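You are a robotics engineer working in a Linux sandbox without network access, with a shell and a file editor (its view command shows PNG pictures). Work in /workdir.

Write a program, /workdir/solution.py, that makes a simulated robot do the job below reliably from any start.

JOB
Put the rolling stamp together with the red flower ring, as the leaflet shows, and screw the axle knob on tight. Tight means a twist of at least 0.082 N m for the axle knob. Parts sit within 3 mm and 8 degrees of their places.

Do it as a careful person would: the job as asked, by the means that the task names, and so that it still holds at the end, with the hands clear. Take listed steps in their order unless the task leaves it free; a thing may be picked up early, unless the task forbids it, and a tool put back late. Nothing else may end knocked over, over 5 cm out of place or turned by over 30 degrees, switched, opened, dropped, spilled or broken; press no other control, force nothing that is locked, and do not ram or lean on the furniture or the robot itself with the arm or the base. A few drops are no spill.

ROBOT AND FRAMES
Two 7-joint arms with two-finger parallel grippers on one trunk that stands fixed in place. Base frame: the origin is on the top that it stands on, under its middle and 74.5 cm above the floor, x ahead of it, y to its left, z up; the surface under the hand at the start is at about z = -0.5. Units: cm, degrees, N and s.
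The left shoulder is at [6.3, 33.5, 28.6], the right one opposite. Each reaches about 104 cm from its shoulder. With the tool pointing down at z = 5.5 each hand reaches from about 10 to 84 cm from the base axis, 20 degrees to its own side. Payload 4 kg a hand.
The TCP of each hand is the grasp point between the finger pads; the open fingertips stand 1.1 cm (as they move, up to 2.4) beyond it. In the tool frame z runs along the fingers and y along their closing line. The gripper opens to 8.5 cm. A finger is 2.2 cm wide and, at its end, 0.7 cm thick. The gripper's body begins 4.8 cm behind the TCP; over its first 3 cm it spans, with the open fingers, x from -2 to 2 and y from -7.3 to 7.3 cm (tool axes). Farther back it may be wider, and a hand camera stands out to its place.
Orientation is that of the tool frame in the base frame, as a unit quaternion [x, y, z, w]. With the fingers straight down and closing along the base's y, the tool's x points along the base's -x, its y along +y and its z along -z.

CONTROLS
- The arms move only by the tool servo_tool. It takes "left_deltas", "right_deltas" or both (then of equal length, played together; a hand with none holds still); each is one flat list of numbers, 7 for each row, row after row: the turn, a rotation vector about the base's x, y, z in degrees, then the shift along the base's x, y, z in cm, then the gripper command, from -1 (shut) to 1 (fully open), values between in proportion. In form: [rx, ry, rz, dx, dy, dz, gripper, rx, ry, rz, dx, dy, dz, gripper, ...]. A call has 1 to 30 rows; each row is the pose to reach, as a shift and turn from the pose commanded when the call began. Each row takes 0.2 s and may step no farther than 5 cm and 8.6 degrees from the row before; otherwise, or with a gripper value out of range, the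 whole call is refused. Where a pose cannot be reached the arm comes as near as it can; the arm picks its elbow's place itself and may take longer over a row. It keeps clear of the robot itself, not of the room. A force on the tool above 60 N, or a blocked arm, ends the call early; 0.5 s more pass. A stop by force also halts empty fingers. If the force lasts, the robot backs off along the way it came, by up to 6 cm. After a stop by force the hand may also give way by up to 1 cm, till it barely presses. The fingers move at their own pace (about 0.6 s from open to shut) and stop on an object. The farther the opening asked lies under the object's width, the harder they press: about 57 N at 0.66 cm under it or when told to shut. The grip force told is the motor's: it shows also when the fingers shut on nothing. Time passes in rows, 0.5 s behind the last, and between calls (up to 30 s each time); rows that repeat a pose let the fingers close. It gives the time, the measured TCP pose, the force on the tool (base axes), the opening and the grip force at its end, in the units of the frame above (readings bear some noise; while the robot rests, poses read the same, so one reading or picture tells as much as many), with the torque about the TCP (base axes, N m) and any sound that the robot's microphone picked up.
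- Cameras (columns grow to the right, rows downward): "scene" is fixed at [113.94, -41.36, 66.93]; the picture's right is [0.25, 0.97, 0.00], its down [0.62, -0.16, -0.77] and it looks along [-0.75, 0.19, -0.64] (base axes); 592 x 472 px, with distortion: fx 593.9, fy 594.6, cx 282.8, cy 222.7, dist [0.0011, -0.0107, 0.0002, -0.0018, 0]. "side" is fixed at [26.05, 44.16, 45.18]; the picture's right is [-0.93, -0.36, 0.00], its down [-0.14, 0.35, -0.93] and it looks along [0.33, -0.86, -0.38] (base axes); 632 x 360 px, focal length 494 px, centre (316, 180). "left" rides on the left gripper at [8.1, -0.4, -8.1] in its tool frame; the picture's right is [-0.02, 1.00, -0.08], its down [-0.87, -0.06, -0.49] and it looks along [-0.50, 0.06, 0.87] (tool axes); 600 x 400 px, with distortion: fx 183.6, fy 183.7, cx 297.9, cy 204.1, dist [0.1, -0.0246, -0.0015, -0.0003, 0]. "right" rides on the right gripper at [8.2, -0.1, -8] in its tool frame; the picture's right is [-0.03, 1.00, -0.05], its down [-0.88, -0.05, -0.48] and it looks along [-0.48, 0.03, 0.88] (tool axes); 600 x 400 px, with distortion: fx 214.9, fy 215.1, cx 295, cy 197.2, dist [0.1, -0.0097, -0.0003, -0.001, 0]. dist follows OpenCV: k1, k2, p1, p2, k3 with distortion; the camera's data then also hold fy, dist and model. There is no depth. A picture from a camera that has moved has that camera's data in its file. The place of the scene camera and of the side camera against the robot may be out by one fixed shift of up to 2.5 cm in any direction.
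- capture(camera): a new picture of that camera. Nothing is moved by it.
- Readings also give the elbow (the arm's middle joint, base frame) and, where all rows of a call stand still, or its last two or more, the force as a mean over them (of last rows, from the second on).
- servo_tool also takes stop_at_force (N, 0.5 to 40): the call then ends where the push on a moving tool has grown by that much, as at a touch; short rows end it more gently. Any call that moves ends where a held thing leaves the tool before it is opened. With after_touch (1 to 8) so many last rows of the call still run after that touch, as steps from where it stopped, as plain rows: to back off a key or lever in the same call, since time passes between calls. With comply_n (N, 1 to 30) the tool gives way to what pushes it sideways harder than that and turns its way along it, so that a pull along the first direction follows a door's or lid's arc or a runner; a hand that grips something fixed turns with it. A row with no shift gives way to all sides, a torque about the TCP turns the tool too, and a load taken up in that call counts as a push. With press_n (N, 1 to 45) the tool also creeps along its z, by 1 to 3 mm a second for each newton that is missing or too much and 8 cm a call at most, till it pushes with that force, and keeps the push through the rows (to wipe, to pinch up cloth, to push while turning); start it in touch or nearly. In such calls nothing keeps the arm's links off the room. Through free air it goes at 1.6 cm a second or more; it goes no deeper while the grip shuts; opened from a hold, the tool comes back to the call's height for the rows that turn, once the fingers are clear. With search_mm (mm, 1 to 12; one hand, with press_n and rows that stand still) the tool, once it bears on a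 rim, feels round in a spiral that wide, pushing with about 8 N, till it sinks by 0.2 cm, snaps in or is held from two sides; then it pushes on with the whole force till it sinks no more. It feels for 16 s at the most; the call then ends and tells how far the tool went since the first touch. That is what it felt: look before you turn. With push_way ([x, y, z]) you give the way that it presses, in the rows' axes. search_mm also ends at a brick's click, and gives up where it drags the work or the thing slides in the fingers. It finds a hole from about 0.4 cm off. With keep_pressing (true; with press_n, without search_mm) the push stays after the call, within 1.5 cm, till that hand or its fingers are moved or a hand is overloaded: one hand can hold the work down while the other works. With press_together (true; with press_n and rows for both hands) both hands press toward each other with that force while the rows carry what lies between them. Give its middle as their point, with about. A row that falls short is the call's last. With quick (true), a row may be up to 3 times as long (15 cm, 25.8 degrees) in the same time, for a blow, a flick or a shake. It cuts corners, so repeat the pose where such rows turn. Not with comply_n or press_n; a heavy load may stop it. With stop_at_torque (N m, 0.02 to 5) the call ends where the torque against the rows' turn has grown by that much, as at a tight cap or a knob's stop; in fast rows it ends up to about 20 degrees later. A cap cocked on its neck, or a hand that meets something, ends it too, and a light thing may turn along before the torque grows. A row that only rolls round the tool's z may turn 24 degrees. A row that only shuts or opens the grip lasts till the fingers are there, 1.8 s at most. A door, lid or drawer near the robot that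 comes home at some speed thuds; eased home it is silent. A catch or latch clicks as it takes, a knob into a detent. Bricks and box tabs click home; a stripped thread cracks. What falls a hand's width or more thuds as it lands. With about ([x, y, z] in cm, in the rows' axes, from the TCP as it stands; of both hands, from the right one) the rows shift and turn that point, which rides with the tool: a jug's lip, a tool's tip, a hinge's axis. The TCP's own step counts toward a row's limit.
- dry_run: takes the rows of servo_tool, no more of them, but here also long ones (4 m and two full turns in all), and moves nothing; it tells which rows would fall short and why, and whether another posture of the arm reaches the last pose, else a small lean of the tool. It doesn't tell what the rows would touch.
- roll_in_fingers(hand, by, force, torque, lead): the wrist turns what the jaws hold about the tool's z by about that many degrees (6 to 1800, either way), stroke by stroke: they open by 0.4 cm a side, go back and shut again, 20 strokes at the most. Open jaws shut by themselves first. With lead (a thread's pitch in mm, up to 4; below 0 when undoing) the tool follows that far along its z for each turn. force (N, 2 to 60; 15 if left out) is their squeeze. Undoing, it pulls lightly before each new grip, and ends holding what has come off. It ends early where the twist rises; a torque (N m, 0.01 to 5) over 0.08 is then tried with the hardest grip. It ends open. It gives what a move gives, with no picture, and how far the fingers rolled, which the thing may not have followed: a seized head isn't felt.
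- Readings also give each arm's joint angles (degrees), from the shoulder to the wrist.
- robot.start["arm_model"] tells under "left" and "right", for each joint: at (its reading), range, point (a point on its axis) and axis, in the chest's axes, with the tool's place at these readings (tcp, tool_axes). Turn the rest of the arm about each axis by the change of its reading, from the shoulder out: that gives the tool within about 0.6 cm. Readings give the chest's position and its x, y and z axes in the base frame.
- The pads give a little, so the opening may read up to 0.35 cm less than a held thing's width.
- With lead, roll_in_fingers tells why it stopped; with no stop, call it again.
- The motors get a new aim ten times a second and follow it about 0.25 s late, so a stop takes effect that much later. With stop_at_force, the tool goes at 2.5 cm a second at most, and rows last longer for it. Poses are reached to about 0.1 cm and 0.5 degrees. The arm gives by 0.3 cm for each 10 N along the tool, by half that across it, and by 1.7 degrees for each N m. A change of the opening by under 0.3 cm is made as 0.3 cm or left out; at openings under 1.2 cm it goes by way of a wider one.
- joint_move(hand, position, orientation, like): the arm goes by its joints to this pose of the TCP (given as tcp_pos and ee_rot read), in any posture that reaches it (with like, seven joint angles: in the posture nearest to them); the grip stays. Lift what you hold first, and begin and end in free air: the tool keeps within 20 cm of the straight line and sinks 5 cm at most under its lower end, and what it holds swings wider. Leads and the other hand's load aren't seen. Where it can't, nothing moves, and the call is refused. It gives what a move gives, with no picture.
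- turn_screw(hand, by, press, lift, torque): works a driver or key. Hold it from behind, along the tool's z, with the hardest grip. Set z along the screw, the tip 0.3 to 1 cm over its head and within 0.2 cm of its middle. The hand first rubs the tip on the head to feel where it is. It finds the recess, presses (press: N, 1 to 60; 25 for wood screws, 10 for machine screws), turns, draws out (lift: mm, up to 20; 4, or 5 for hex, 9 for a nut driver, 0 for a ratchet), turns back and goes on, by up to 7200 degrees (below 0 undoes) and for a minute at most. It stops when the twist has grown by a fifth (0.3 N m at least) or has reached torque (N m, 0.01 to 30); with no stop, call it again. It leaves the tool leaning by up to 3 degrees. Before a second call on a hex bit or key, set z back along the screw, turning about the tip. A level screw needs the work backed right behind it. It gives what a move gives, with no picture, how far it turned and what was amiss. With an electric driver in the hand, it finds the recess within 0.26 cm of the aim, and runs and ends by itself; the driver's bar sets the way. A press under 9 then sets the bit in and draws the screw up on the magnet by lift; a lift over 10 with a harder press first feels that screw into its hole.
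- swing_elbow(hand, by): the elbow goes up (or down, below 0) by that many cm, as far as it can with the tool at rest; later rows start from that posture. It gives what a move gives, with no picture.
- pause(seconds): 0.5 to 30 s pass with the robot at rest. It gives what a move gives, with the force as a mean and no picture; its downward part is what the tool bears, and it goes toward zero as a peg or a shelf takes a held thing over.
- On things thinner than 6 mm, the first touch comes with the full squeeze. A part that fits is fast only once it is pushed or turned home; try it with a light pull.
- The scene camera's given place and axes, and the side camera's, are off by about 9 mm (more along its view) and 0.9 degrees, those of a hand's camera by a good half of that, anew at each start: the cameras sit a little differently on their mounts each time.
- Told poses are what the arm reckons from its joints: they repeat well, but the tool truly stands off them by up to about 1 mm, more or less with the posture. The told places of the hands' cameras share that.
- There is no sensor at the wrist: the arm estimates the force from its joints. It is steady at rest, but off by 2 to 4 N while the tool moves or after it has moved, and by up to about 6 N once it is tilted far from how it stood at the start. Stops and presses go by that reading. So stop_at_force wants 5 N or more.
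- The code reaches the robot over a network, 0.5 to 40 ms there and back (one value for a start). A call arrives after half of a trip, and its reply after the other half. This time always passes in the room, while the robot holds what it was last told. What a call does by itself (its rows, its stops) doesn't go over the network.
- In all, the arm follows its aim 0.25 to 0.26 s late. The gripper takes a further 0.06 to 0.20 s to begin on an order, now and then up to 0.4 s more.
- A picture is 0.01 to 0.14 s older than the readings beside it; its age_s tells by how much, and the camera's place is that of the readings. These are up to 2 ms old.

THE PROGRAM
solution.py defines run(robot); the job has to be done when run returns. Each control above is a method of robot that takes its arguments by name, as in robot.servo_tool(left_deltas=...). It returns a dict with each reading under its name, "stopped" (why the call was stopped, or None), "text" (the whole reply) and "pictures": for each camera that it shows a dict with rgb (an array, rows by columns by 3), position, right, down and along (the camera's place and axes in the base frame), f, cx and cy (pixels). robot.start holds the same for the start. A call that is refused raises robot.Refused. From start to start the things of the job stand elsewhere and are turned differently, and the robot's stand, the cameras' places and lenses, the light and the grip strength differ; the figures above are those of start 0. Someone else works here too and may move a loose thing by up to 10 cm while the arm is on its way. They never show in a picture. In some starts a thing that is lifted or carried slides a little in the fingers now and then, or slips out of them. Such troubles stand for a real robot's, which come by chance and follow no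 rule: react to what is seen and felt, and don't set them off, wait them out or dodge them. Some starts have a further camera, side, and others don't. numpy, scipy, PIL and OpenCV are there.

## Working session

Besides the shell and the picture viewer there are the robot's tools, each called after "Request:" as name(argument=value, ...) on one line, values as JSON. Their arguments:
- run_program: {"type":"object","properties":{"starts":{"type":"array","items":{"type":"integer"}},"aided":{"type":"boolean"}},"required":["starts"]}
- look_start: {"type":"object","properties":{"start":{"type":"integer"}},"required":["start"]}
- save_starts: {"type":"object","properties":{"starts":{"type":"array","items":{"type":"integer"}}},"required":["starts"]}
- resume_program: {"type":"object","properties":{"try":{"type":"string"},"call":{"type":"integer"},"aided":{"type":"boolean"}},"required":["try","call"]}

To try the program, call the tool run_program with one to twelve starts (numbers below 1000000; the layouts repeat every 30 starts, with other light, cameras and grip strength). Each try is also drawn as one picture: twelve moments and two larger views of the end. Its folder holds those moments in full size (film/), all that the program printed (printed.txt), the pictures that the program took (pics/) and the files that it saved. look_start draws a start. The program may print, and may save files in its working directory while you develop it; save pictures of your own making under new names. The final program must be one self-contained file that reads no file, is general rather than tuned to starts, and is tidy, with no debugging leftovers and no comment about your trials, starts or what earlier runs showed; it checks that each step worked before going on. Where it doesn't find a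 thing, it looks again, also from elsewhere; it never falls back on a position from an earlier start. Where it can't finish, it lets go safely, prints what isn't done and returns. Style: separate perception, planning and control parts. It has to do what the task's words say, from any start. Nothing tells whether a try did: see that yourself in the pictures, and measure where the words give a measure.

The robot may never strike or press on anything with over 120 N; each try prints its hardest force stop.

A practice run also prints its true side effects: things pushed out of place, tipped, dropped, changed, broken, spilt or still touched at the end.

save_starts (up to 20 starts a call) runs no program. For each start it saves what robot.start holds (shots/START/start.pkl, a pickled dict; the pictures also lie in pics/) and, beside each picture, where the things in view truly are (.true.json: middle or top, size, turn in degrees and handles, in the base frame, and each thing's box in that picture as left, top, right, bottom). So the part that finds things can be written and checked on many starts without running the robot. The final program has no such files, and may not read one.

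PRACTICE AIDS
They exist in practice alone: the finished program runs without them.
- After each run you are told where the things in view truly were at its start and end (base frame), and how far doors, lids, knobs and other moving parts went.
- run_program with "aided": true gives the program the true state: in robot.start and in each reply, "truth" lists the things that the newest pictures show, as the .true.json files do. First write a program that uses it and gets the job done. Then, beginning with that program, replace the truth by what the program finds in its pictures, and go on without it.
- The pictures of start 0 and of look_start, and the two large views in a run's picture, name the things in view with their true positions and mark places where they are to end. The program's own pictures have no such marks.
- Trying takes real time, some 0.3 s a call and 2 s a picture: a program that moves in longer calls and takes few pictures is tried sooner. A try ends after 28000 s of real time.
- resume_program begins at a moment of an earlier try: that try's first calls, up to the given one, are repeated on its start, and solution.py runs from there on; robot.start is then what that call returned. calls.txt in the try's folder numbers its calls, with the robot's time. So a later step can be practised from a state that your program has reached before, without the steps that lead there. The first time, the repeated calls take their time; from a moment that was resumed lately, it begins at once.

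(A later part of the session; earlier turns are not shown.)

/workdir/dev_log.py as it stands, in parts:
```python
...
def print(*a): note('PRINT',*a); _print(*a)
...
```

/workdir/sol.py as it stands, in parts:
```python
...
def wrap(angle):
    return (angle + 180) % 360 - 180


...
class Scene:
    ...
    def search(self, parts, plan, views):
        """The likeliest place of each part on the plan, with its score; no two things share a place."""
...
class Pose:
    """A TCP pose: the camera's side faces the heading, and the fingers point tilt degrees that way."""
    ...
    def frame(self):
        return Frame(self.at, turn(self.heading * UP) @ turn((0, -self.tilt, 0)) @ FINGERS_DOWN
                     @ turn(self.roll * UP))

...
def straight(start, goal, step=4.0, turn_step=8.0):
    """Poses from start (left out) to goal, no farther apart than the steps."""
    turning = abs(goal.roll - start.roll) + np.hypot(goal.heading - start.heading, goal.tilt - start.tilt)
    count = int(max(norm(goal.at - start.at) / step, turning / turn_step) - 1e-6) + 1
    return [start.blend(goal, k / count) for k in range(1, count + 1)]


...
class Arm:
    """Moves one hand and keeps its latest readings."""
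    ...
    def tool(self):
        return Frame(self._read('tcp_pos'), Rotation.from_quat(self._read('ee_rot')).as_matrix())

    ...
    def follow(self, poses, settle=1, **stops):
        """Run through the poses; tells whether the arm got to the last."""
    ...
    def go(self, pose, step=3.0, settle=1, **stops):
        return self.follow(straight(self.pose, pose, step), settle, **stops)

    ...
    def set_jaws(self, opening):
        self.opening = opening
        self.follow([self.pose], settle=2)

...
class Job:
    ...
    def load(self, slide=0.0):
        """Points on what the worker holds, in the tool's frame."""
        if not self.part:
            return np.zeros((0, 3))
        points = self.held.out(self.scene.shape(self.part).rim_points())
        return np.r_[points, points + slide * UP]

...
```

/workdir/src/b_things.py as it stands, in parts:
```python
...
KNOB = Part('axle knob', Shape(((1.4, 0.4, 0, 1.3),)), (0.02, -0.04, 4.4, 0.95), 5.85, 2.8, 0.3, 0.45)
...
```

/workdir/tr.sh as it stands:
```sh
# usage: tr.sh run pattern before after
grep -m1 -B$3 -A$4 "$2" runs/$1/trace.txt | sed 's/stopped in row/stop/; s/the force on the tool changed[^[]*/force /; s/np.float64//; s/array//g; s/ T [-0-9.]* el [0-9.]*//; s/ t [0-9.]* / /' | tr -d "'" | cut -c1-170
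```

```bash
cd /workdir && cat src/d_search.py src/e_planning.py
```

```text
# ======================================================================================
# Perception: finding things on the table
# ======================================================================================

class Plan:
    """A level grid on which pictures are laid out to search them for a figure."""

    def __init__(self, frame, half, cell):
        self.cell = cell
        x, y = np.meshgrid(*(np.arange(-h, h + cell / 2, cell) for h in half))
        self.points = frame.out(np.stack([x, y, 0 * x], -1))

    def pixels(self, view, height=0.0):
        return view.project(self.points + height * UP).astype(np.float32)

    def steps(self, view):
        """The direction of a view's colour steps along x and y, weak ones shortened."""
        pixels = self.pixels(view)
        seen = view.sees(pixels).astype(np.float32)
        tones = cv2.remap(view.tones, pixels, None, cv2.INTER_LINEAR)
        tones -= 0.6 * tones.mean(2, keepdims=True)
        gy, gx = np.gradient(blur(tones, 1.2), axis=(0, 1))
        gain = cv2.erode(seen, np.ones((5, 5))) / np.sqrt((gx * gx + gy * gy).sum(2) + 0.015 ** 2)
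        return gx * gain[..., None], gy * gain[..., None], seen

    def edges(self, view, height):
        """A view's edge map as it lies on the plane at this height, and where the view sees it."""
        pixels = self.pixels(view, height)
        c, s = np.moveaxis(cv2.remap(view.edges, pixels, None, cv2.INTER_LINEAR), -1, 0)
        angle = np.arctan2(s, c) / 2
        normal = np.stack([np.cos(angle), np.sin(angle)], -1)
        gy, gx = ((change * normal).sum(-1) for change in np.gradient(pixels, axis=(0, 1)))
        seen = view.sees(pixels).astype(np.float32)
        strength = seen * np.hypot(c, s) / (gx * gx + gy * gy + 1e-9)
        return strength * (gx * gx - gy * gy), strength * 2 * gx * gy, seen

    def gather(self, layer, offsets, weights=1.0):
        """For each grid point, the weighted sum of the layer at these offsets from it."""
        cells = np.rint(offsets[:, 1::-1] / self.cell).astype(int)
        reach = abs(cells).max()
        kernel = np.zeros((2 * reach + 1,) * 2, np.float32)
        np.add.at(kernel, tuple((cells + reach).T), weights)
        return cv2.filter2D(layer, -1, kernel, borderType=cv2.BORDER_CONSTANT)

    def pool(self, views, sums, counts, least):
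        """The mean of a score over several views, each allowed to be a little off."""
        windows = (np.ones((2 * int(view.doubt / self.cell) + 1,) * 2) for view in views)
        total = sum(0.8 * cv2.dilate(summed, window) + 0.2 * summed for summed, window in zip(sums, windows))
        return total / (sum(counts) + least)


def find_board(views):
    """The board's top (its x axis pointing back to the robot), and a score for it.

    The board is the rectangle with one and the same colour step all round it.
    """
    plan = Plan(Frame.level((50, 0, 0)), (65, 100), 0.5)
    layers = [plan.steps(view) for view in views]
    points, tangents = rectangle(BOARD_HALF, 0.5)
    weights = 1 + abs(tangents[:, 1])
    best = -np.inf, None
    for yaw in np.arange(90, 270, 2.0):
        axes = turn(yaw * UP)
        offsets, (nx, ny, _) = points @ axes.T, (np.cross(UP, tangents) @ axes.T).T * weights
        sums = [norm(plan.gather(gx, offsets, nx) + plan.gather(gy, offsets, ny)) for gx, gy, _ in layers]
        score = plan.pool(views, sums, [plan.gather(seen, offsets, weights) for *_, seen in layers], sum(weights))
        if score.max() > best[0]:
            best = score.max(), Frame(plan.points.reshape(-1, 3)[score.argmax()], axes)
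    return best[::-1]


def on_leaflet(x, up):
    """A point of the leaflet's face, in a frame in the middle of its front foot."""
    return x, up * np.sin(np.radians(LEAFLET_LEAN)), up * np.cos(np.radians(LEAFLET_LEAN))


def find_leaflet(board, views):
    """The leaflet, which stands at one of the board's long sides."""
    spots = np.array([on_leaflet(*spot) for spot in LEAFLET_PRINT])
    half = LEAFLET_HALF_WIDTH
    lines, tangents = segments(
        *[(on_leaflet(-half, up), on_leaflet(half, up)) for up in (0.3, 14.2, 27.3, LEAFLET_LENGTH)],
        *[(on_leaflet(x, 1), on_leaflet(x, 27)) for x in (-half, -10, 0, 10, half)], step=3.0)
    origins = np.array([(x, y, 0) for x in np.arange(-26, 26.1, 0.75) for y in np.arange(11, 33.1, 0.75)])
    layers = []
    for view in views:
        brightness = view.tones[..., 0] + view.tones[..., 1]
        darkness = np.clip(blur(cv2.dilate(brightness, np.ones((19, 19))), 4) - blur(brightness, 3), 0, 1.2)
        soft = copy.copy(view)
        soft.edges = blur(view.edges, 2.0) - blur(view.edges, 10)
        layers.append((soft, darkness - blur(darkness, 15)))
    best = -np.inf, None
    for side, swing in itertools.product((0, 180), np.arange(-28, 28.1, 2)):
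        feet = (board @ Frame.level(-BOARD_THICKNESS * UP, side)).out(origins)
        axes, score = turn((board.yaw + side + swing) * UP), 0
        for view, darkness in layers:
            pixels = view.project(feet[:, None] + spots @ axes.T)
            found = (nearest(darkness, pixels) * view.sees(pixels)).mean(1)
            pixels, normals = view.normals(feet[:, None] + lines @ axes.T, tangents @ axes.T)
            found += (view.edge_support(pixels, normals) * view.sees(pixels)).mean(1)
            score = score + found * ((view.camera.at - feet) @ np.cross(axes[:, 0], axes @ on_leaflet(0, 1)) > 0)
        score[origins[:, 1] - half / 2 * abs(np.sin(np.radians(swing))) < BOARD_HALF[1] - 2] = 0   # on the board
        if score.max() > best[0]:
            best = score.max(), Frame(feet[score.argmax()], axes)
    return best[1]


def likeness(part, tones):
    """How like the part's colour these tones are, from 0 to 1."""
    red, green, blue = np.moveaxis(tones, -1, 0)
    tints = np.stack([red - green, blue - green, (red + green + blue) / 3], -1)
    return (1 / (1 + (norm((tints - part.tint[:3]) / TINT_SPREAD) / part.tint[3]) ** 4)).astype(np.float32)


def top_face(part):
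    radius, bore, _, top = part.shape.tubes[0 if part is HANDLE else -1]
    return np.vstack([circle(r) for r in np.linspace(max(bore, AXLE_RADIUS), radius, 4)[1:3]]) + top * UP


def colour_match(part, place, view):
    return np.median(likeness(part, nearest(view.tones, view.project(place.out(top_face(part))))))


def part_map(plan, view, part):
    """For each grid point: how well the view shows the part standing there, and how much of it."""
    rims = [(r, top) for *radii, _, top in part.shape.tubes for r in radii if r > 0]
    length = 48 * sum(r for r, _ in rims)
    edges = seen = 0
    for radius, top in rims:
        straight_on, diagonal, clear = plan.edges(view, top)
        (x, y, _), offsets = circle(1.0).T, circle(radius)
        edges += (plan.gather(straight_on, offsets, x * x - y * y)
                  + plan.gather(diagonal, offsets, 2 * x * y)) * radius / length
        seen += plan.gather(clear, offsets) * radius / length
    face = top_face(part)
    colour = cv2.remap(likeness(part, view.tones), plan.pixels(view, face[0, 2]), None, cv2.INTER_LINEAR)
    return np.maximum(edges, 0) * plan.gather(colour, face) / len(face), seen


def grip_colour(handle, view):
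    """How much of the handle's colour a view shows along its grip at this place, from 0 to 1."""
    along = [(x, y, 0.5 if x < 6.5 else 3.0) for x in np.arange(3, 17, 0.5) for y in (-0.5, 0.5)]
    pixels = view.project(handle.out(along))
    return (likeness(HANDLE, nearest(view.tones, pixels)) * view.sees(pixels)).mean()


def handle_yaw(foot, views):
    """The way from the axle to the grip, roughly."""
    yaws = np.arange(0, 360, 2.0)
    score = [sum(grip_colour(Frame.level(foot, yaw), view) for view in views) for yaw in yaws]
    return yaws[sum(np.roll(score, k) for k in (-2, -1, 0, 1, 2)).argmax()]


def turned_to_fit(handle, views):
    """The handle's place, turned about its axle to where the views show its grip, if they do."""
    grip = Shape(bars=HANDLE.shape.bars[1:])
    turns = [Frame.level(handle.at, handle.yaw + by) for by in np.arange(-45, 45.1, 0.5)]
    score = [sum(support(grip, place, view, 1.0) * grip_colour(place, view) for view in views) for place in turns]
    return turns[np.argmax(score)] if max(score) > 0.15 else handle


def centred(shape, place, view):
    """The place, shifted a little on its level till the shape's outline fits the view."""
    return fit(shape, place, [view], (0.2, 0.2, 0.001, 0.001, 0.001, 0.001), search=0.15)[0]


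class Scene:
    """What is known of the table and of the things on it."""

    def __init__(self, board, leaflet):
        self.board, self.leaflet = board, leaflet
        self.places = {}        # of the handle and of the parts that lie about
        self.stacked = {}       # the parts on the axle, from the bottom up, with the heights of their feet

    def shape(self, part):
        """A part's shape; the handle's includes what has been put on it."""
        return sum((p.shape.raised(z) for p, z in self.stacked.items() if part is HANDLE), part.shape)

    def inset(self, points):
        """How far inside the board's edge these points lie."""
        return (BOARD_HALF - abs(self.board.into(points)[..., :2])).min(-1)

    def ground(self, points, margin=0.0):
        return self.board.at[2] - BOARD_THICKNESS * (self.inset(points) < -margin)

    def posts(self, *left_out):
        return [post for part, place in self.places.items() if part not in left_out
                for post in posts(self.shape(part), place)]

    def marks(self, part):
        """What to search for to find a part: for the handle, its topmost part or, if that is gone, the next."""
        stack = [replace(top, shape=top.shape.raised(z)) for top, z in self.stacked.items() if part is HANDLE]
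        return [part, *stack][-2:]

    def search(self, parts, plan, views):
        """The likeliest place of each part on the plan, with its score; no two things share a place."""
        scores = {}
        for part in parts:
            scores[part] = np.max([plan.pool(views, *zip(*(part_map(plan, view, mark) for view in views)), least=0.5)
                                   for mark in self.marks(part)], 0)
            scores[part][self.behind_leaflet(plan.points)] = 0
        found, taken = {}, self.posts(*parts)
        while scores:
            for part, (x, y, radius, _) in itertools.product(scores, taken):
                scores[part][norm(plan.points[..., :2] - (x, y)) < radius + part.shape.radius - 1.0] = 0
            part = max(scores, key=lambda part: scores[part].max())
            score = scores.pop(part)
            foot = plan.points.reshape(-1, 3)[score.argmax()]
            place = Frame.level(foot, handle_yaw(foot, views) if part is HANDLE else 0.0)
            found[part], taken = (place, score.max()), posts(part.shape, place)
        return found

    def behind_leaflet(self, points):
        x, y, _ = np.moveaxis(self.leaflet.into(points), -1, 0)
        return (y > 0.5) & (abs(x) < LEAFLET_HALF_WIDTH + y)

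    def settle(self, part, place, views):
        """A part's place as the views show it near there, or None if they don't bear it out."""
        shape, least = self.shape(part), 0.4 if part is HANDLE else 0.7
        shown = [view for view in views if match(shape, place, view, 0.0, least)[1] is not None]
        if not shown:
            return None
        if part is HANDLE:
            place, _ = fit(shape, place, shown, (1, 1, 0.3, 0.01, 0.01, 3))
            place, borne_out = fit(shape, turned_to_fit(place, shown), shown, (1, 1, 0.3, 0.01, 0.01, 3))
            return place if borne_out > 0.42 else None
        lean = 0.01 if self.inset(place.at) > 2.0 else 10.0
        place, borne_out = fit(shape, place, shown, (1, 1, 0.3, lean, lean, 0.01))
        alike = max(colour_match(part, place, view) for view in shown)
        return place if borne_out > 0.42 and alike > 0.15 else None

    def measure(self, part, views):
        """A part's exact place from close views, the first of them from over it; None if it is not there."""
        place = self.settle(part, self.places[part], views)
        if place is None or place.tilt > 5:
            return place
        ground = self.ground(place.out((part.along, 0, 0)), margin=0.6)
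        level = place.at[2] if place.at[2] > ground + 0.35 else ground
        return centred(self.shape(part), Frame.level((*place.at[:2], level), place.yaw), views[0])

    def measure_axle(self, view):
        """The handle's exact place from a view down its axle; None if it is not there."""
        place = self.settle(HANDLE, self.places[HANDLE], [view])
        if place is None:
            return None
        top = KNOB.shape.raised(self.stacked[KNOB]) if KNOB in self.stacked else AXLE_FACE
        return centred(top, Frame.level((*place.at[:2], self.board.at[2]), place.yaw), view)

    def track(self, view):
        """Notice which things have been moved, as far as this view shows them."""
        for part, place in self.places.items():
            _, borne_out = match(self.shape(part), place, view, 0.5)
            if borne_out is not None and borne_out < 0.3 and view.scale(place.at) > 6:
                guess, score = self.search([part], Plan(Frame.level(place.at), (12, 12), 0.15), [view])[part]
                self.places[part] = score > 0.2 and self.settle(part, guess, [view]) or place


# ======================================================================================
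# Planning: reach, clearance and routes
# ======================================================================================

UPPER_ARM, FOREARM, HAND_LENGTH = 42.08, 31.43, 30.94
FINGERS_DOWN = np.diag([1.0, -1.0, -1.0])
HIGH = 34.0     # a TCP height at which the hand clears everything on the table
REST_DISTANCE = 34.0


@dataclass(frozen=True)
class Pose:
    """A TCP pose: the camera's side faces the heading, and the fingers point tilt degrees that way."""
    at: np.ndarray
    heading: float
    tilt: float = 0.0
    roll: float = 0.0

    @property
    def frame(self):
        return Frame(self.at, turn(self.heading * UP) @ turn((0, -self.tilt, 0)) @ FINGERS_DOWN
                     @ turn(self.roll * UP))

    @staticmethod
    def placing(in_tool, point, heading, tilt=0.0):
        """The pose that brings a point given in the tool's frame to this point."""
        pose = Pose(np.zeros(3), heading, tilt)
        return pose.shifted(point - pose.frame.out(in_tool))

    def shifted(self, by):
        return replace(self, at=self.at + by)

    def at_height(self, z):
        return self.shifted((z - self.at[2]) * UP)

    def blend(self, other, share):
        return Pose(*(a + share * (b - a) for a, b in zip(vars(self).values(), vars(other).values())))


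def straight(start, goal, step=4.0, turn_step=8.0):
    """Poses from start (left out) to goal, no farther apart than the steps."""
    turning = abs(goal.roll - start.roll) + np.hypot(goal.heading - start.heading, goal.tilt - start.tilt)
< truncated lines 302-327 >
...point - self.shoulder)

    def distance(self, point):
        return norm((point - self.shoulder)[:2])

    def joints(self, tool):
        """The wrist and the elbow for this tool frame."""
        wrist = tool.out(-HAND_LENGTH * UP)
        span = wrist - self.shoulder
        cosine = (UPPER_ARM ** 2 + span @ span - FOREARM ** 2) / (2 * UPPER_ARM * norm(span))
        rise = np.arcsin(span[2] / norm(span)) + np.arccos(np.clip(cosine, -1, 1))
        return wrist, self.shoulder + UPPER_ARM * (np.cos(rise) * way(bearing(span)) + np.sin(rise) * UP)

    def slack(self, pose):
        """About how many cm the pose lies inside the arm's reach; below 0 it is outside."""
        tool = pose.frame
        wrist, elbow = self.joints(tool)
        span, azimuth = norm(wrist - self.shoulder), self.azimuth(wrist)
        return min(72.0 - span, span - 26.0, (112 - angle_between(wrist - elbow, tool.axes[:, 2])) / 2,
                   (elbow - self.shoulder) @ way(azimuth) + 1,
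                   (140 - abs(pose.heading - pose.roll - azimuth)) / 2)

    def within_reach(self, pose):
        """The pose itself, or the nearest one in reach towards or away from the shoulder."""
        outward = way(self.azimuth(pose.at))
        shifts = sorted(range(-40, 31), key=abs)
        return next((moved for moved in (pose.shifted(d * outward) for d in shifts)
                     if self.slack(moved) >= 0), pose)

    def balls(self, pose, opening):
        """Hand and arm as balls in the base frame."""
        tool = pose.frame
        wrist, elbow = self.joints(tool)
        hand = hand_balls(opening)
        links = np.r_[np.linspace(wrist, elbow, 6), np.linspace(elbow, self.shoulder, 7)[1:-1]]
        return np.r_[np.c_[tool.out(hand[:, :3]), hand[:, 3]], np.c_[links, np.full(len(links), 5.5)]]

    def swing(self, start, goal):
        """Poses from start to goal on an arc about the shoulder."""
        ends = [(self.azimuth(p.at), self.distance(p.at)) for p in (start, goal)]
        poses = straight(start, goal, step=3.0, turn_step=7.0)
        polar = np.linspace(*ends, len(poses) + 1)[1:]
        return [self.within_reach(replace(pose, at=vec(*(self.shoulder + r * way(a))[:2], pose.at[2])))
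                for pose, (a, r) in zip(poses[:-1], polar)] + [goal]


@dataclass
class Obstacles:
    """What a hand has to keep clear of, each with its margin included."""
    floor: float
    posts: np.ndarray
    leaflet: Frame
    doubt: float            # of the leaflet's place
    balls: np.ndarray = field(default_factory=lambda: np.zeros((0, 4)))

    def beside(self, limb, pose, opening):
        """The same with the other arm at this pose."""
        return replace(self, balls=limb.balls(pose, opening) + (0, 0, 0, 1.0))

    def clearance(self, balls):
        centres, radii = balls[:, :3], balls[:, 3]
        aside = norm(centres[:, None, :2] - self.posts[:, :2]) - self.posts[:, 2]
        above = centres[:, 2:] - self.posts[:, 3]
        to_posts = np.where((aside > 0) & (above > 0), np.hypot(aside, above), np.maximum(aside, above))
        to_balls = norm(centres[:, None] - self.balls[:, :3]) - self.balls[:, 3]
        x, y, z = self.leaflet.into(centres).T
        lean = np.radians(LEAFLET_LEAN)
        faces = abs(x) - LEAFLET_HALF_WIDTH, z * np.sin(lean) - y * np.cos(lean), y + 0.19 * z - LEAFLET_DEPTH
        to_leaflet = np.maximum(np.max(faces, 0) - self.doubt, z - LEAFLET_LENGTH * np.cos(lean) - 1.0)
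        to_floor = np.where(radii > 1, centres[:, 2] - self.floor, np.inf)
        return (np.c_[to_posts, to_balls, to_leaflet, to_floor].min(1) - radii).min()


def as_balls(points):
    return np.c_[points, np.full(len(points), 0.3)]


def route(limb, start, goal, obstacles, opening, load=np.zeros((0, 3)), lowest=9.5):
    """Poses of a clear way from start to goal, low but at least lowest over the board; None if there is none.

    load: points of what the hand holds, in the tool's frame.
    """
    def clearance(pose):
        return obstacles.clearance(np.r_[limb.balls(pose, opening), as_balls(pose.frame.out(load))])

    ends = [(pose.at, min(clearance(pose) - 0.1, 0.5)) for pose in (start, goal)]
    least_slack = min(limb.slack(start), limb.slack(goal), 0) - 0.5

    def passable(pose):
        needed = min([0.5] + [allowed for at, allowed in ends if norm((pose.at - at)[:2]) < 5])
        return limb.slack(pose) >= least_slack and clearance(pose) >= needed

    for height in (*(obstacles.floor + lowest + vec(0, 4, 10)), HIGH - 6, HIGH, HIGH + 6):
        up, over = (limb.within_reach(p.at_height(height)) if p.at[2] < height else p for p in (start, goal))
        for crossing in (straight, limb.swing):
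            corners = [start, up, *crossing(up, over), goal]
            legs = [(a, b) for a, b in zip(corners, corners[1:]) if a is not b]
            if all(passable(pose) for a, b in legs for pose in straight(a, b, step=2.0)):
                return [pose for a, b in legs for pose in straight(a, b, step=4.5, turn_step=8.4)]
    return None


def room(limb, pose, obstacles, opening, reserve=0.0):
    """The clearance of the arm at a pose; far below 0 if the pose is out of reach."""
    return obstacles.clearance(limb.balls(pose, opening)) if limb.slack(pose) >= reserve else -9.0


# ======================================================================================
# Planning: looks, grips and places to work at
# ======================================================================================

UNDER_CAMERA = vec(8.2, 0, 9)   # a spot of the tool's frame that the camera sees straight along the fingers
GRIP_TILTS = (0, 10, -10, 20, -20, 30, -30, 37, -37, 45, -45)
HANDLE_END = replace(HANDLE, along=14.5, squeeze=0.4)
HOLD_OPENING = 5.5


def attitudes(limb, point, tilts=GRIP_TILTS, wish=(0, 0), tilt_cost=1 / 4):
    """Headings and tilts for working at a point, each with its cost; the nearest to the wish first."""
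    return sorted((abs(swing - wish[0]) / 60 + abs(tilt - wish[1]) * tilt_cost, limb.azimuth(point) + swing, tilt)
                  for swing in range(-135, 136, 15) for tilt in tilts)


def lengthwise(limb, handle, part, tilts=GRIP_TILTS):
    """The attitudes in which the fingers close across the handle's grip."""
    azimuth = limb.azimuth(handle.out((part.along, 0, 0)))
    swings = wrap(handle.yaw - azimuth + vec(0, 180))
    return sorted((abs(swing) / 60 + abs(tilt) / 20, azimuth + swing, tilt) for swing in swings for tilt in tilts)


def plan_rest(limb, scene):
    """Where an idle arm waits: swung outward, unless that is to the leaflet's side, where a wall may be."""
    sense = np.sign(np.cross(scene.leaflet.axes[:, 1], way(limb.rest.heading))[2])
    outward = sense == np.sign(limb.shoulder[1])
    return limb.raised(limb.rest.heading + 40 * sense, REST_DISTANCE) if outward else limb.rest


def plan_look(limb, point, spot, wish, obstacles, opening):
    """A clear pose that has the point at this spot of the tool's frame, or higher; None if there is none."""
    for _, heading, tilt in attitudes(limb, point, wish=wish, tilt_cost=1 / 20):
        pose = Pose.placing(spot, point, heading, tilt)
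        pose = pose.at_height(max(pose.at[2], obstacles.floor + 11))
        if room(limb, pose, obstacles, opening) >= 1.0:
            return pose
    return None


def gripping(part, place, heading, tilt, scene):
    """The pose at which the fingers close on a part, and how far up its side their tips then are."""
    axis, reach = place.axes[:, 2], fingertip_reach(part.width)
    lean = Pose(place.at, heading, tilt).frame.axes[:, 0] @ axis
    off_middle = -0.6 * np.clip(lean / 0.4, -1, 1)
    height = part.tips + (1.1 - abs(off_middle)) * abs(lean)
    pose = Pose.placing((off_middle, 0, reach), place.out((part.along, 0, height)), heading, tilt)
    corners = pose.frame.out([(x, side * (part.width / 2 + y), reach)
                              for x in (-1.1, 0, 1.1) for y in (0, 1.5) for side in (-1, 1)])
    lift = max(0.0, (scene.ground(corners, margin=0.2) + 0.15 - corners[:, 2]).max())
    return pose.shifted(lift * axis), height + lift


def looks_before(grip, part, place, floor):
    """Two poses to look at a part from: one with the camera over it, one just over the grip."""
    over = Pose.placing(UNDER_CAMERA, place.out((part.along, 0, part.shape.height)), grip.heading, grip.tilt)
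    return over.at_height(max(over.at[2], floor + 10)), grip.shifted((part.shape.height - part.tips + 1.5) * UP)


def grips(limb, part, place, scene, obstacles, tilts=GRIP_TILTS):
    """The poses in which the part can be looked at and taken, each with its cost, the best first."""
    found, opening = [], part.width + 1.6
    options = lengthwise(limb, place, part, tilts) if part.along else attitudes(limb, place.at, tilts)
    for cost, heading, tilt in options:
        grip, tips = gripping(part, place, heading, tilt, scene)
        askew = abs(90 - angle_between(grip.frame.axes[:, 1], place.axes[:, 2]))
        if askew > 6 or tips > part.shape.height - 0.25 or (found and cost > min(found)[0] + 3):
            continue
        gap = room(limb, grip, obstacles, opening)
        if gap >= 0.15 and all(room(limb, look, obstacles, opening) >= 0.3
                               for look in looks_before(grip, part, place, obstacles.floor)):
            found.append((cost + askew / 4 + 5 * (tips - part.tips) + max(1.5 - gap, 0), heading, tilt))
    return [gripping(part, place, heading, tilt, scene)[0] for _, heading, tilt in sorted(found)]


def board_spots(scene, step):
    x, y = (np.arange(-half, half + 0.1, step) for half in BOARD_HALF - 3.5)
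    return scene.board.out([(*spot, 0) for spot in itertools.product(x, y)])


def plan_lay_down(limb, part, held, scene, obstacles):
    """The pose that stands a held part on a free spot where it can be taken from straight above."""
    axis = held.axes[:, 2]
    tilt = np.degrees(np.arctan2(axis[0], -axis[2]))
    for spot in sorted(board_spots(scene, 2.0), key=lambda spot: abs(limb.distance(spot) - 48 - tilt / 3)):
        place = Frame.level(spot)
        if obstacles.clearance(as_balls(place.out(part.shape.rim_points()))) < 3.0:
            continue
        for _, heading, _ in attitudes(limb, spot, (tilt,)):
            pose = Pose.placing(held.at, spot, heading, tilt)
            if room(limb, pose, obstacles, part.width + 1.6, 1.0) >= 1.0:
                if grips(limb, part, place, scene, obstacles, (0,)):
                    return pose
                break
    return None


@dataclass
class Station:
    """How the arms work on the handle at one place."""
    handle: Frame
    heading: float          # of the hand that puts the parts on
    hold: Pose              # of the hand that keeps the handle from turning
    stroke: tuple           # the headings from and to which the knob is turned


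def over_axle(handle, heading):
    """The pose that has the camera straight over the axle."""
    return Pose.placing(UNDER_CAMERA, handle.at + AXLE_TOP * UP, heading)


def backed_off(pose, by=8.0):
    return pose.shifted(-by * pose.frame.axes[:, 2])


def plan_stroke(worker, handle, obstacles, reserve):
    """The headings from and to which the hand can turn the knob, half a turn apart at the most."""
    azimuth = worker.azimuth(handle.at)

    def clear(heading):
        return room(worker, Pose(handle.at + 8.5 * UP, heading), obstacles, 3.8, reserve) >= 0.5 + reserve / 2

    runs = [list(run) for ok, run in itertools.groupby(azimuth + np.arange(-130, 131, 10), clear) if ok]
    run = max(runs, key=len, default=[azimuth])
    last = max(run[0], min(azimuth - 75, run[-1] - 150))
    return min(run[-1], last + 150), last


def plan_station(worker, helper, handle, scene, obstacles, reserve=0.0):
    """How both arms can work on the handle at this place; None if they can't."""
    if (scene.inset(handle.out([(0, 0, 0), (12, 0, 0)])) < (1.5 + reserve / 2, 0.5)).any():
        return None

    def awkwardness(heading):
        """From across the handle, the camera sees all of its grip."""
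        askew = abs(abs(wrap(heading - handle.yaw)) - 100)
        return abs(heading - worker.azimuth(handle.at) - 20) + 3 * max(askew - 30, 0)

    gap, options = 0.5 + reserve / 2, []
    for _, heading, tilt in lengthwise(helper, handle, HANDLE_END, (30, -30, 40, -40, 20, -20, 50)):
        hold = gripping(HANDLE_END, handle, heading, tilt, scene)[0]
        if all(room(helper, pose, obstacles, HOLD_OPENING, reserve) >= gap for pose in (hold, backed_off(hold))):
            shared = obstacles.beside(helper, hold, HOLD_OPENING)
            options.append((hold, shared, plan_stroke(worker, handle, shared, reserve)))
    for hold, shared, (first, last) in sorted(options, key=lambda option: round(np.diff(option[2])[0])):
        if first - last < 70 + 20 * reserve:
            break
        for heading in sorted(np.arange(last, first + 1, 10), key=awkwardness):
            watch = over_axle(handle, heading)
            needs = ((watch, shared, 6.9), (Pose(handle.at + 3 * UP, heading), obstacles, 3.1),
                     (Pose(handle.at + 5 * UP, heading), obstacles, 6.3))
            if all(room(worker, *need, reserve) >= gap for need in needs):
                way_in = obstacles.beside(worker, watch, 3.8 + reserve)
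                if route(helper, helper.rest, backed_off(hold), way_in, HOLD_OPENING):
                    return Station(handle, heading, hold, (first, last))
    return None


def plan_relocation(worker, helper, scene, obstacles):
    """A grip on the handle, and the nearest place to carry it to where both arms can work on it."""
    now = scene.places[HANDLE]
    options = grips(worker, HANDLE, now, scene, obstacles)
    places = [Frame.level(spot, now.yaw + swing) for spot in board_spots(scene, 2.7) for swing in range(-180, 180, 15)]
    places.sort(key=lambda place: norm(place.at - now.at) + abs(wrap(place.yaw - now.yaw)) / 12)
    body = scene.shape(HANDLE).rim_points()
    for (reserve, gap), place in itertools.product(((2.0, 3.0), (0.7, 1.5)), places):
        if (scene.inset(place.out((14, 0, 0))) < 1 or worker.slack(Pose(place.at + 14 * UP, worker.azimuth(place.at))) < reserve
                or obstacles.clearance(as_balls(place.out(body))) < gap):
            continue
        for grip in options:
            put = carried_to(worker, grip.frame.inverse() @ now, grip, place)
            if room(worker, put, obstacles, HANDLE.width + 1.6, 0.7) >= 0.7:
                if plan_station(worker, helper, place, scene, obstacles, reserve):
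                    return grip, place
                break
    return None


def carried_to(limb, held, grip, place):
    """The pose, tilted like the grip, that brings what is held to this place."""
    azimuth = limb.azimuth(place.at)
    heading = azimuth + wrap(grip.heading + place.yaw - (grip.frame @ held).yaw - azimuth)
    return Pose.placing(held.at, place.at, heading, grip.tilt)
```

```bash
cd /workdir && sed -n '318,470p' runs/033_start99/trace.txt | sed 's/stopped in row/stop/; s/the force on the tool changed[^[]*/force /; s/np.float64//; s/array//g; s/ el [0-9.]*//; s/ t [0-9.]* / /' | tr -d "'" | cut -c1-150 | grep -v "travel\|rise"
```

```text
252 l [screw_home, turn_knob] [63.51, 32.55, 9.14] F [0.4, -0.2, -1.7] T 0.03 w 3.81 0.0  
253 l [turn_knob, lift_elbow] [63.57, 32.61, 9.14] F [-0.9, -0.6, -1.4] T -0.02 w 3.81 0.1  
254 l [close_on, set_jaws] [63.56, 32.59, 9.17] F [-2.6, -0.9, -0.9] T -0.11 w 2.81 17.6  
255 l [screw_home, turn_knob] [63.6, 32.66, 9.16] F [1.1, 2.6, -0.2] T -0.17 w 2.77 16.3  
256 l [turn_knob, set_jaws] [63.54, 32.6, 9.18] F [-0.4, 0.1, 0.2] T -0.19 w 3.81 0.1  
   TURN twist 0 height 5.92
257 l [screw_home, turn_knob] [63.53, 32.61, 9.04] F [-0.1, -1.1, -0.6] T 0.08 w 3.81 0.0  
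258 l [close_on, set_jaws] [63.55, 32.6, 9.16] F [-0.3, -1.4, -0.4] T -0.02 w 2.77 16.7  
259 l [screw_home, turn_knob] [63.6, 32.54, 9.12] F [-0.6, 0.5, 0.3] T -0.05 w 2.77 16.4  
260 l [turn_knob, set_jaws] [63.6, 32.54, 9.12] F [-1.2, 0.1, 0.1] T -0.1 w 3.81 0.1  
   TURN twist 0 height 5.87
261 l [screw_home, turn_knob] [63.59, 32.59, 9.05] F [-1.7, 0.0, -0.2] T 0.08 w 3.81 0.1  
262 l [turn_knob, lift_elbow] [63.6, 32.54, 9.05] F [0.5, -0.4, -0.7] T -0.05 w 3.81 0.0  
263 l [close_on, set_jaws] [63.56, 32.61, 9.04] F [1.5, 0.7, 0.2] T -0.07 w 2.77 16.2  
264 l [screw_home, turn_knob] [63.57, 32.6, 9.04] F [1.4, 1.2, -1.0] T -0.05 w 2.77 16.3  
265 l [turn_knob, set_jaws] [63.54, 32.58, 9.03] F [0.2, 1.1, -0.8] T -0.1 w 3.81 0.0  
   TURN twist 0 height 5.82
269 pic [screw_home, reach_knob, measure_axle, look_from]
   axle (([63.57, 32.58,  0.48]), (-118.1), ([-0.12, -0.18,  0.08]))
271 l [screw_home, reach_knob] [63.56, 32.58, 9.01] F [-0.2, 0.8, 1.0] T 0.02 w 3.81 0.1  
272 l [screw_home, turn_knob] [63.57, 32.58, 9.03] F [-0.1, 0.7, 1.0] T 0.03 w 3.81 0.1  
273 l [close_on, set_jaws] [63.57, 32.64, 9.03] F [0.1, 2.6, 0.6] T -0.02 w 2.77 31.4  
274 l [screw_home, turn_knob] [63.59, 32.58, 9.03] F [0.5, 2.3, -0.2] T -0.09 w 2.74 27.9  
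275 l [turn_knob, set_jaws] [63.6, 32.58, 9.03] F [0.6, 1.9, -0.7] T -0.13 w 3.85 0.3  
   TURN twist 0 height 5.81
276 l [screw_home, turn_knob] [63.58, 32.56, 9.06] F [-0.8, -0.4, -1.0] T -0.29 w 3.85 0.0  
277 l [close_on, set_jaws] [63.6, 32.56, 9.08] F [-0.3, 0.1, -1.0] T -0.24 w 2.77 14.6  
278 l [screw_home, turn_knob] [63.59, 32.56, 9.04] F [0.0, 0.7, 0.1] T -0.03 w 2.77 13.3 stop 4 (left hand): the torque grew by the amount asked; the 
279 l [turn_knob, set_jaws] [63.59, 32.56, 9.04] F [-0.1, 0.7, -0.2] T -0.04 w 3.81 0.0  
   TURN twist 1 height 5.81
283 pic [screw_home, reach_knob, measure_axle, look_from]
   axle (([63.62, 32.57,  0.48]), (-118.2), ([-0.17, -0.19,  0.08]))
285 l [screw_home, reach_knob] [63.56, 32.56, 8.98] F [-0.5, 0.9, -0.2] T -0.09 w 3.81 0.1  
286 l [screw_home, turn_knob] [63.56, 32.56, 9.0] F [-0.4, 1.1, -0.1] T -0.08 w 3.81 0.0  
287 l [close_on, set_jaws] [63.59, 32.6, 9.01] F [-1.9, 3.1, 0.3] T -0.1 w 2.77 31.7  
288 l [screw_home, turn_knob] [63.6, 32.6, 9.01] F [-3.2, 1.1, 1.1] T 0.17 w 2.74 28.9  
289 l [turn_knob, set_jaws] [63.61, 32.55, 9.01] F [-3.0, 0.4, 1.2] T 0.1 w 3.85 0.0  
   TURN twist 0 height 5.81
290 l [screw_home, turn_knob] [63.65, 32.56, 9.04] F [0.1, 0.4, 0.5] T -0.08 w 3.85 0.1  
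291 l [close_on, set_jaws] [63.64, 32.55, 9.03] F [-0.1, 0.4, 0.4] T -0.07 w 2.77 15.3  
292 l [screw_home, turn_knob] [63.67, 32.57, 9.05] F [0.4, 0.1, -1.3] T -0.06 w 2.77 14.9  
293 l [turn_knob, set_jaws] [63.67, 32.57, 9.04] F [0.3, 0.0, -1.6] T -0.12 w 3.81 0.0  
   TURN twist 0 height 5.76
297 pic [screw_home, reach_knob, measure_axle, look_from]
   axle (([63.62, 32.56,  0.48]), (-115.2), ([-0.07, -0.19,  0.08]))
299 l [screw_home, reach_knob] [63.61, 32.61, 8.99] F [0.3, -0.5, -0.6] T -0.07 w 3.81 0.1  
300 l [screw_home, turn_knob] [63.62, 32.61, 9.02] F [0.5, -0.5, -0.7] T -0.09 w 3.81 0.1  
301 l [close_on, set_jaws] [63.61, 32.66, 9.03] F [-0.4, 0.2, 0.4] T -0.1 w 2.77 31.5  
302 l [screw_home, turn_knob] [63.64, 32.6, 9.03] F [-0.9, 0.7, -0.5] T 0.03 w 2.74 27.5  
303 l [turn_knob, set_jaws] [63.64, 32.6, 9.02] F [-0.3, -0.7, -1.1] T -0.02 w 3.85 0.1  
   TURN twist 0 height 5.75
304 l [screw_home, turn_knob] [63.64, 32.59, 9.01] F [-0.4, -0.6, -1.7] T -0.02 w 3.85 0.0  
305 l [close_on, set_jaws] [63.63, 32.61, 8.98] F [0.2, 0.9, -1.5] T -0.07 w 2.77 15.1  
306 l [screw_home, turn_knob] [63.64, 32.57, 9.04] F [1.3, -2.2, -1.8] T 0.15 w 2.77 15.0  
307 l [turn_knob, set_jaws] [63.64, 32.57, 9.04] F [0.5, -1.2, -1.6] T 0.09 w 3.81 0.0  
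   TURN twist 0 height 5.70
311 pic [screw_home, reach_knob, measure_axle, look_from]
   axle (([63.6 , 32.59,  0.48]), (-115.1), ([-0.09, -0.16,  0.08]))
313 l [screw_home, reach_knob] [63.59, 32.59, 8.98] F [-1.6, -0.1, -0.1] T -0.01 w 3.81 0.0  
314 l [screw_home, turn_knob] [63.61, 32.59, 9.02] F [-1.6, -0.2, 0.0] T -0.02 w 3.81 0.1  
315 l [close_on, set_jaws] [63.6, 32.63, 9.03] F [-2.3, 1.0, 0.3] T -0.02 w 2.77 30.2  
316 l [screw_home, turn_knob] [63.59, 32.62, 9.02] F [-0.9, 0.8, -0.8] T 0.07 w 2.74 27.7  
317 l [turn_knob, set_jaws] [63.59, 32.62, 9.02] F [-1.2, 0.1, -0.6] T -0.01 w 3.85 0.3  
   TURN twist 0 height 5.70
318 l [screw_home, turn_knob] [63.65, 32.56, 8.99] F [0.2, -0.1, -1.2] T 0.01 w 3.85 0.0  
319 l [close_on, set_jaws] [63.64, 32.58, 8.98] F [0.0, -0.2, -1.1] T 0.03 w 2.77 14.6  
320 l [screw_home, turn_knob] [63.66, 32.6, 9.04] F [2.6, 1.0, 1.9] T -0.02 w 2.77 14.9  
321 l [turn_knob, set_jaws] [63.63, 32.59, 8.97] F [0.0, 0.5, 0.7] T -0.12 w 3.81 0.1  
   TURN twist 0 height 5.65
325 pic [screw_home, reach_knob, measure_axle, look_from]
   axle (([63.61, 32.58,  0.48]), (-115.4), ([-0.18, -0.17,  0.08]))
327 l [screw_home, reach_knob] [63.61, 32.56, 8.95] F [-0.2, 0.4, 0.7] T -0.02 w 3.81 0.1  
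328 l [screw_home, turn_knob] [63.62, 32.57, 8.98] F [-0.5, 0.5, 0.8] T -0.04 w 3.81 0.0  
329 l [close_on, set_jaws] [63.59, 32.64, 8.99] F [-1.6, 2.1, 1.3] T -0.01 w 2.77 31.2  
330 l [screw_home, turn_knob] [63.61, 32.61, 8.99] F [-0.5, 1.9, 0.7] T -0.01 w 2.74 26.9  
331 l [turn_knob, set_jaws] [63.62, 32.61, 8.98] F [0.2, 1.2, 0.7] T -0.07 w 3.85 0.0  
   TURN twist 0 height 5.64
332 l [screw_home, turn_knob] [63.62, 32.57, 9.04] F [0.4, -1.5, 0.8] T -0.01 w 3.85 0.1  
333 l [close_on, set_jaws] [63.64, 32.57, 9.05] F [0.8, -1.6, 1.0] T 0.04 w 2.77 14.2  
334 l [screw_home, turn_knob] [63.66, 32.56, 9.06] F [0.4, 0.6, -0.6] T 0.05 w 2.77 14.4  
335 l [turn_knob, set_jaws] [63.62, 32.6, 9.06] F [-0.4, 0.3, -0.1] T -0.01 w 3.81 0.1  
   TURN twist 0 height 5.59
339 pic [screw_home, reach_knob, measure_axle, look_from]
   axle (([63.6 , 32.6 ,  0.48]), (-115.4), ([-0.09, -0.15,  0.08]))
341 l [screw_home, reach_knob] [63.6, 32.61, 8.97] F [-1.8, -0.1, -1.7] T -0.03 w 3.81 0.0  
342 l [screw_home, turn_knob] [63.6, 32.62, 8.99] F [-1.6, -0.1, -1.9] T -0.01 w 3.81 0.0  
343 l [close_on, set_jaws] [63.59, 32.65, 8.99] F [-1.8, 1.2, -1.7] T -0.07 w 2.77 30.3  
344 l [screw_home, turn_knob] [63.57, 32.63, 8.99] F [-1.4, 0.8, -1.5] T 0.05 w 2.74 27.6  
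345 l [turn_knob, set_jaws] [63.57, 32.63, 8.99] F [-1.0, 0.3, -1.7] T -0.05 w 3.85 0.1  
   TURN twist 0 height 5.59
346 l [screw_home, turn_knob] [63.6, 32.58, 9.01] F [0.8, 0.4, 0.1] T 0.1 w 3.85 0.1  
347 l [close_on, set_jaws] [63.61, 32.58, 9.01] F [1.3, 0.6, -0.1] T 0.09 w 2.77 14.9  
348 l [screw_home, turn_knob] [63.66, 32.67, 9.04] F [1.6, 1.5, -0.6] T -0.02 w 2.77 15.4  
349 l [turn_knob, set_jaws] [63.62, 32.62, 8.99] F [-0.5, -0.8, -1.9] T -0.03 w 3.81 0.1  
   TURN twist 0 height 5.54
353 pic [screw_home, reach_knob, measure_axle, look_from]
   axle (([63.62, 32.6 ,  0.48]), (-118.3), ([-0.07, -0.15,  0.08]))
355 l [screw_home, reach_knob] [63.56, 32.57, 9.01] F [0.4, 0.5, -2.0] T -0.01 w 3.81 0.1  
356 l [screw_home, turn_knob] [63.57, 32.58, 9.03] F [0.3, 0.5, -2.1] T -0.03 w 3.81 0.0  
357 l [close_on, set_jaws] [63.57, 32.62, 9.04] F [0.6, 1.9, -2.0] T -0.01 w 2.77 30.3  
358 l [screw_home, turn_knob] [63.55, 32.61, 9.04] F [-1.3, -0.1, 0.1] T 0.12 w 2.74 27.4  
359 l [turn_knob, set_jaws] [63.61, 32.53, 9.03] F [-0.9, -0.3, -0.1] T -0.08 w 3.85 0.0  
   TURN twist 1 height 5.53
363 r [free_handle, set_jaws] [56.33, 18.81, 3.76] F [-0.6, 2.4, 1.2] T -0.31 w 5.51 0.1  
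364 r [tighten_knob, free_handle] [53.92, 14.3, 9.95] F [-1.1, 1.0, 1.5] T -0.3 w 5.51 0.0  
367 pic [tighten_knob, sits, measure_axle, look_from]
   axle (([63.67, 32.58,  0.48]), (-118.3), ([-0.13, -0.17,  0.08]))
369 l [tighten_knob, sits] [63.67, 32.57, 12.03] F [-0.4, 1.1, 0.3] T -0.14 w 1.44 0.1  
370 l [tighten_knob, sits] [63.64, 32.59, 9.9] F [-2.1, -1.3, 0.9] T -0.13 w 1.44 0.0 stop 11 (left hand): force 
   PRESS gap 0.15 {stop_at_force: 8}
   SITS axle knob True
PRINT The stamp is put together and its axle knob is tight.
```

```bash
cd /workdir && ls runs/033_start99; cat runs/033_start99/printed.txt; tail -30 runs/033_start99/calls.txt | cut -c1-200
```

```text
calls.txt
film
film.png
log00.pkl
log01.pkl
pics
printed.txt
solution.py
trace.txt
the handle has been moved; trying again
The stamp is put together and its axle knob is tight.
calls 373 pics 56 clock 700.0 real 1608
344 651.4 s servo_tool
345 652.9 s servo_tool
346 654.9 s servo_tool
347 656.2 s servo_tool
348 660.7 s servo_tool
349 662.3 s servo_tool
350 663.2 s servo_tool
351 664.1 s servo_tool
352 667.7 s servo_tool
353 667.7 s capture
354 669.9 s servo_tool
355 672.1 s servo_tool
356 673.2 s servo_tool
357 674.8 s servo_tool
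358 675.7 s servo_tool
359 677.2 s servo_tool
360 678.2 s servo_tool
361 679.1 s servo_tool
362 680.8 s servo_tool
363 682.2 s servo_tool
364 684.1 s servo_tool
365 687.7 s servo_tool
366 689.0 s servo_tool
367 689.1 s capture
368 691.2 s servo_tool
369 692.2 s servo_tool
370 694.9 s servo_tool
371 695.9 s servo_tool
372 696.8 s servo_tool
373 700.0 s servo_tool
```

```bash
cd /workdir && cat > t21.py <<'E'
import pickle,glob,sys
for d in sys.argv[1:]:
    print(d)
    for f in sorted(glob.glob(f'runs/{d}/log*.pkl')):
        for e in pickle.load(open(f,'rb')):
            if 'axle knob' in (e['stacked'] or {}) and 'axle knob' in e['truth']:
                t=e['truth']['axle knob']; h=e['truth'].get('roller handle')
                print(e['n'],e['stack'][:2],'believed %.2f'%e['stacked']['axle knob'],t['foot_top_z'],t['yaw'],t['tilt'],h and (h['foot_top_z'],h['yaw']))
E
python t21.py 033_start99 033_start98 033_start97
for d in runs/033_start*; do echo -n "$(basename $d): "; python - <<E
import re
L=open('$d/trace.txt').read().split('\n')
out=[]
for i,l in enumerate(L):
    if 'TURN' in l:
        k=i-1
        while 'set_jaws' not in L[k]: k-=1
        T=lambda l: float(re.search(r' T (\S+)',l).group(1))
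        out.append('%.2f%s'%(T(L[k-1])-T(L[k]),'S' if 'torque' in L[k-1] else ''))
print(len(out),' '.join(out[-9:]))
E
done
```

```text
033_start99
177 ['mount', 'sits'] believed 6.65 [7.0, 8.3] 138.0 0 ([0.4, 7.1], -118.0)
184 ['tighten_knob', 'hold_handle'] believed 6.65 [7.0, 8.3] 138.0 0 ([0.4, 7.1], -118.0)
189 ['screw_home', 'reach_knob'] believed 6.65 [7.0, 8.3] 138.0 0 ([0.4, 7.1], -118.0)
269 ['screw_home', 'reach_knob'] believed 5.82 [6.3, 7.6] 141.0 0 ([0.4, 7.1], -118.0)
283 ['screw_home', 'reach_knob'] believed 5.81 [6.3, 7.6] 141.0 0 ([0.4, 7.1], -118.0)
297 ['screw_home', 'reach_knob'] believed 5.76 [6.3, 7.6] 140.0 0 ([0.4, 7.1], -118.0)
311 ['screw_home', 'reach_knob'] believed 5.70 [6.3, 7.6] 140.0 0 ([0.4, 7.1], -118.0)
325 ['screw_home', 'reach_knob'] believed 5.65 [6.3, 7.6] 140.0 0 ([0.4, 7.1], -118.0)
339 ['screw_home', 'reach_knob'] believed 5.59 [6.3, 7.6] 141.0 0 ([0.4, 7.1], -118.0)
353 ['screw_home', 'reach_knob'] believed 5.54 [6.3, 7.6] 140.0 0 ([0.4, 7.1], -118.0)
367 ['tighten_knob', 'sits'] believed 5.53 [6.3, 7.6] 140.0 0 ([0.4, 7.1], -118.0)
033_start98
169 ['mount', 'sits'] believed 6.65 [6.8, 8.1] 78.0 0 ([0.2, 6.9], 150.0)
176 ['tighten_knob', 'hold_handle'] believed 6.65 [6.8, 8.1] 78.0 0 ([0.2, 6.9], 150.0)
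181 ['screw_home', 'reach_knob'] believed 6.65 [6.8, 8.1] 78.0 0 ([0.2, 6.9], 150.0)
258 ['screw_home', 'reach_knob'] believed 5.82 [6.1, 7.4] 78.0 0 ([0.2, 6.9], 150.0)
272 ['tighten_knob', 'sits'] believed 5.81 [6.1, 7.4] 78.0 0 ([0.2, 6.9], 150.0)
033_start97
179 ['mount', 'sits'] believed 6.65 [6.9, 8.2] -174.0 0 ([0.3, 6.9], -53.0)
186 ['tighten_knob', 'hold_handle'] believed 6.65 [6.9, 8.2] -174.0 0 ([0.3, 6.9], -53.0)
191 ['screw_home', 'reach_knob'] believed 6.65 [6.9, 8.2] -175.0 0 ([0.3, 6.9], -54.0)
263 ['screw_home', 'reach_knob'] believed 5.82 [6.1, 7.4] -175.0 0 ([0.3, 6.9], -54.0)
277 ['tighten_knob', 'sits'] believed 5.82 [6.1, 7.4] -174.0 0 ([0.3, 6.9], -54.0)
033_start100: 16 -0.06 -0.02 -0.01 -0.01 0.00 0.00 -0.01 -0.04S 0.37
033_start101: 18 0.10 -0.03 -0.10 0.07 0.08 0.27 0.20 0.17 0.24
033_start102: 16 -0.01 -0.05 0.04 0.01 0.11 0.12 0.00 -0.03S 0.51
033_start79: 16 -0.02 0.01 -0.04 0.01 0.07 0.02 -0.03 -0.16S 0.24
033_start89: 16 0.09 -0.06 0.16 -0.09 -0.20 -0.16 0.00 0.27 0.21
033_start90: 17 -0.04 0.03 -0.03 0.06 0.06 -0.05 0.19 0.22 0.20
033_start92: 17 -0.01S -0.01 -0.04 0.04 0.05 0.16 0.12 0.08 -0.07S
033_start94: 16 0.02 -0.02 0.06 -0.03 -0.15 -0.13 0.00 -0.02S 0.39
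033_start96: 16 0.12 0.10 -0.03 0.01 -0.01 -0.01 -0.05 -0.08S 0.31
033_start97: 17 -0.01 0.05 0.01 -0.06 0.01 0.02 0.14 0.24 -0.03S
033_start98: 17 -0.18 0.02 0.00 -0.02 0.11 -0.01 0.09 0.10 0.40
033_start99: 29 0.05 0.06 0.08 0.10 0.06 0.06 0.10 0.01 0.20
```

```bash
cd /workdir && cat build.py && cat > dev_twist.py <<'E'
def run(robot):
    a=Arm(robot,'left'); a.opening=3.8
    h=a.pose.heading; 
    # Pose(heading) from tool yaw
    base=a.pose
    print(base, a.tool.axes.round(2), base.frame.axes.round(2))
    for name,by,step,settle,squeeze in (('7/1row/s1',7,8,1,0.5),('7/1row/s0',7,8,0,0.5),('6/6rows/s0',6,1,0,0.5),('4/8rows/s0',4,0.5,0,0.5),('3/1row/s0',3,8,0,0.5),('15/2rows/s0',15,8,0,0.5)):
        res=[]
        for k in range(6):
            a.go(base,settle=1)
            a.set_jaws(KNOB.width-squeeze); t0=a.twist
            a.follow(straight(base,replace(base,heading=base.heading-by),turn_step=step),settle=settle,stop_at_torque=0.4)
            t1=a.twist; s='S' if a.reading['stopped'] else ''; y1=a.tool.yaw
            a.set_jaws(3.8); t2=a.twist
            res.append('%.2f%s(%.2f,%.2f)'%(t1-t2,s,t1-t0,wrap(y1-a.tool.yaw)))
        print(name,' '.join(res))
E
python build.py dev_twist.py
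```

```text
import glob,sys
def source(upto='z'):
    return ''.join(open(f).read() for f in sorted(glob.glob('/workdir/src/[a-z]_*.py')) if f.split('/')[-1][0]<=upto)
if __name__=='__main__':
    s=source()
    if len(sys.argv)>1: s+=''.join('\n\n'+open('/workdir/'+a).read() for a in sys.argv[1:])
    open('/workdir/solution.py','w').write(s); open('/workdir/sol.py','w').write(source())
```

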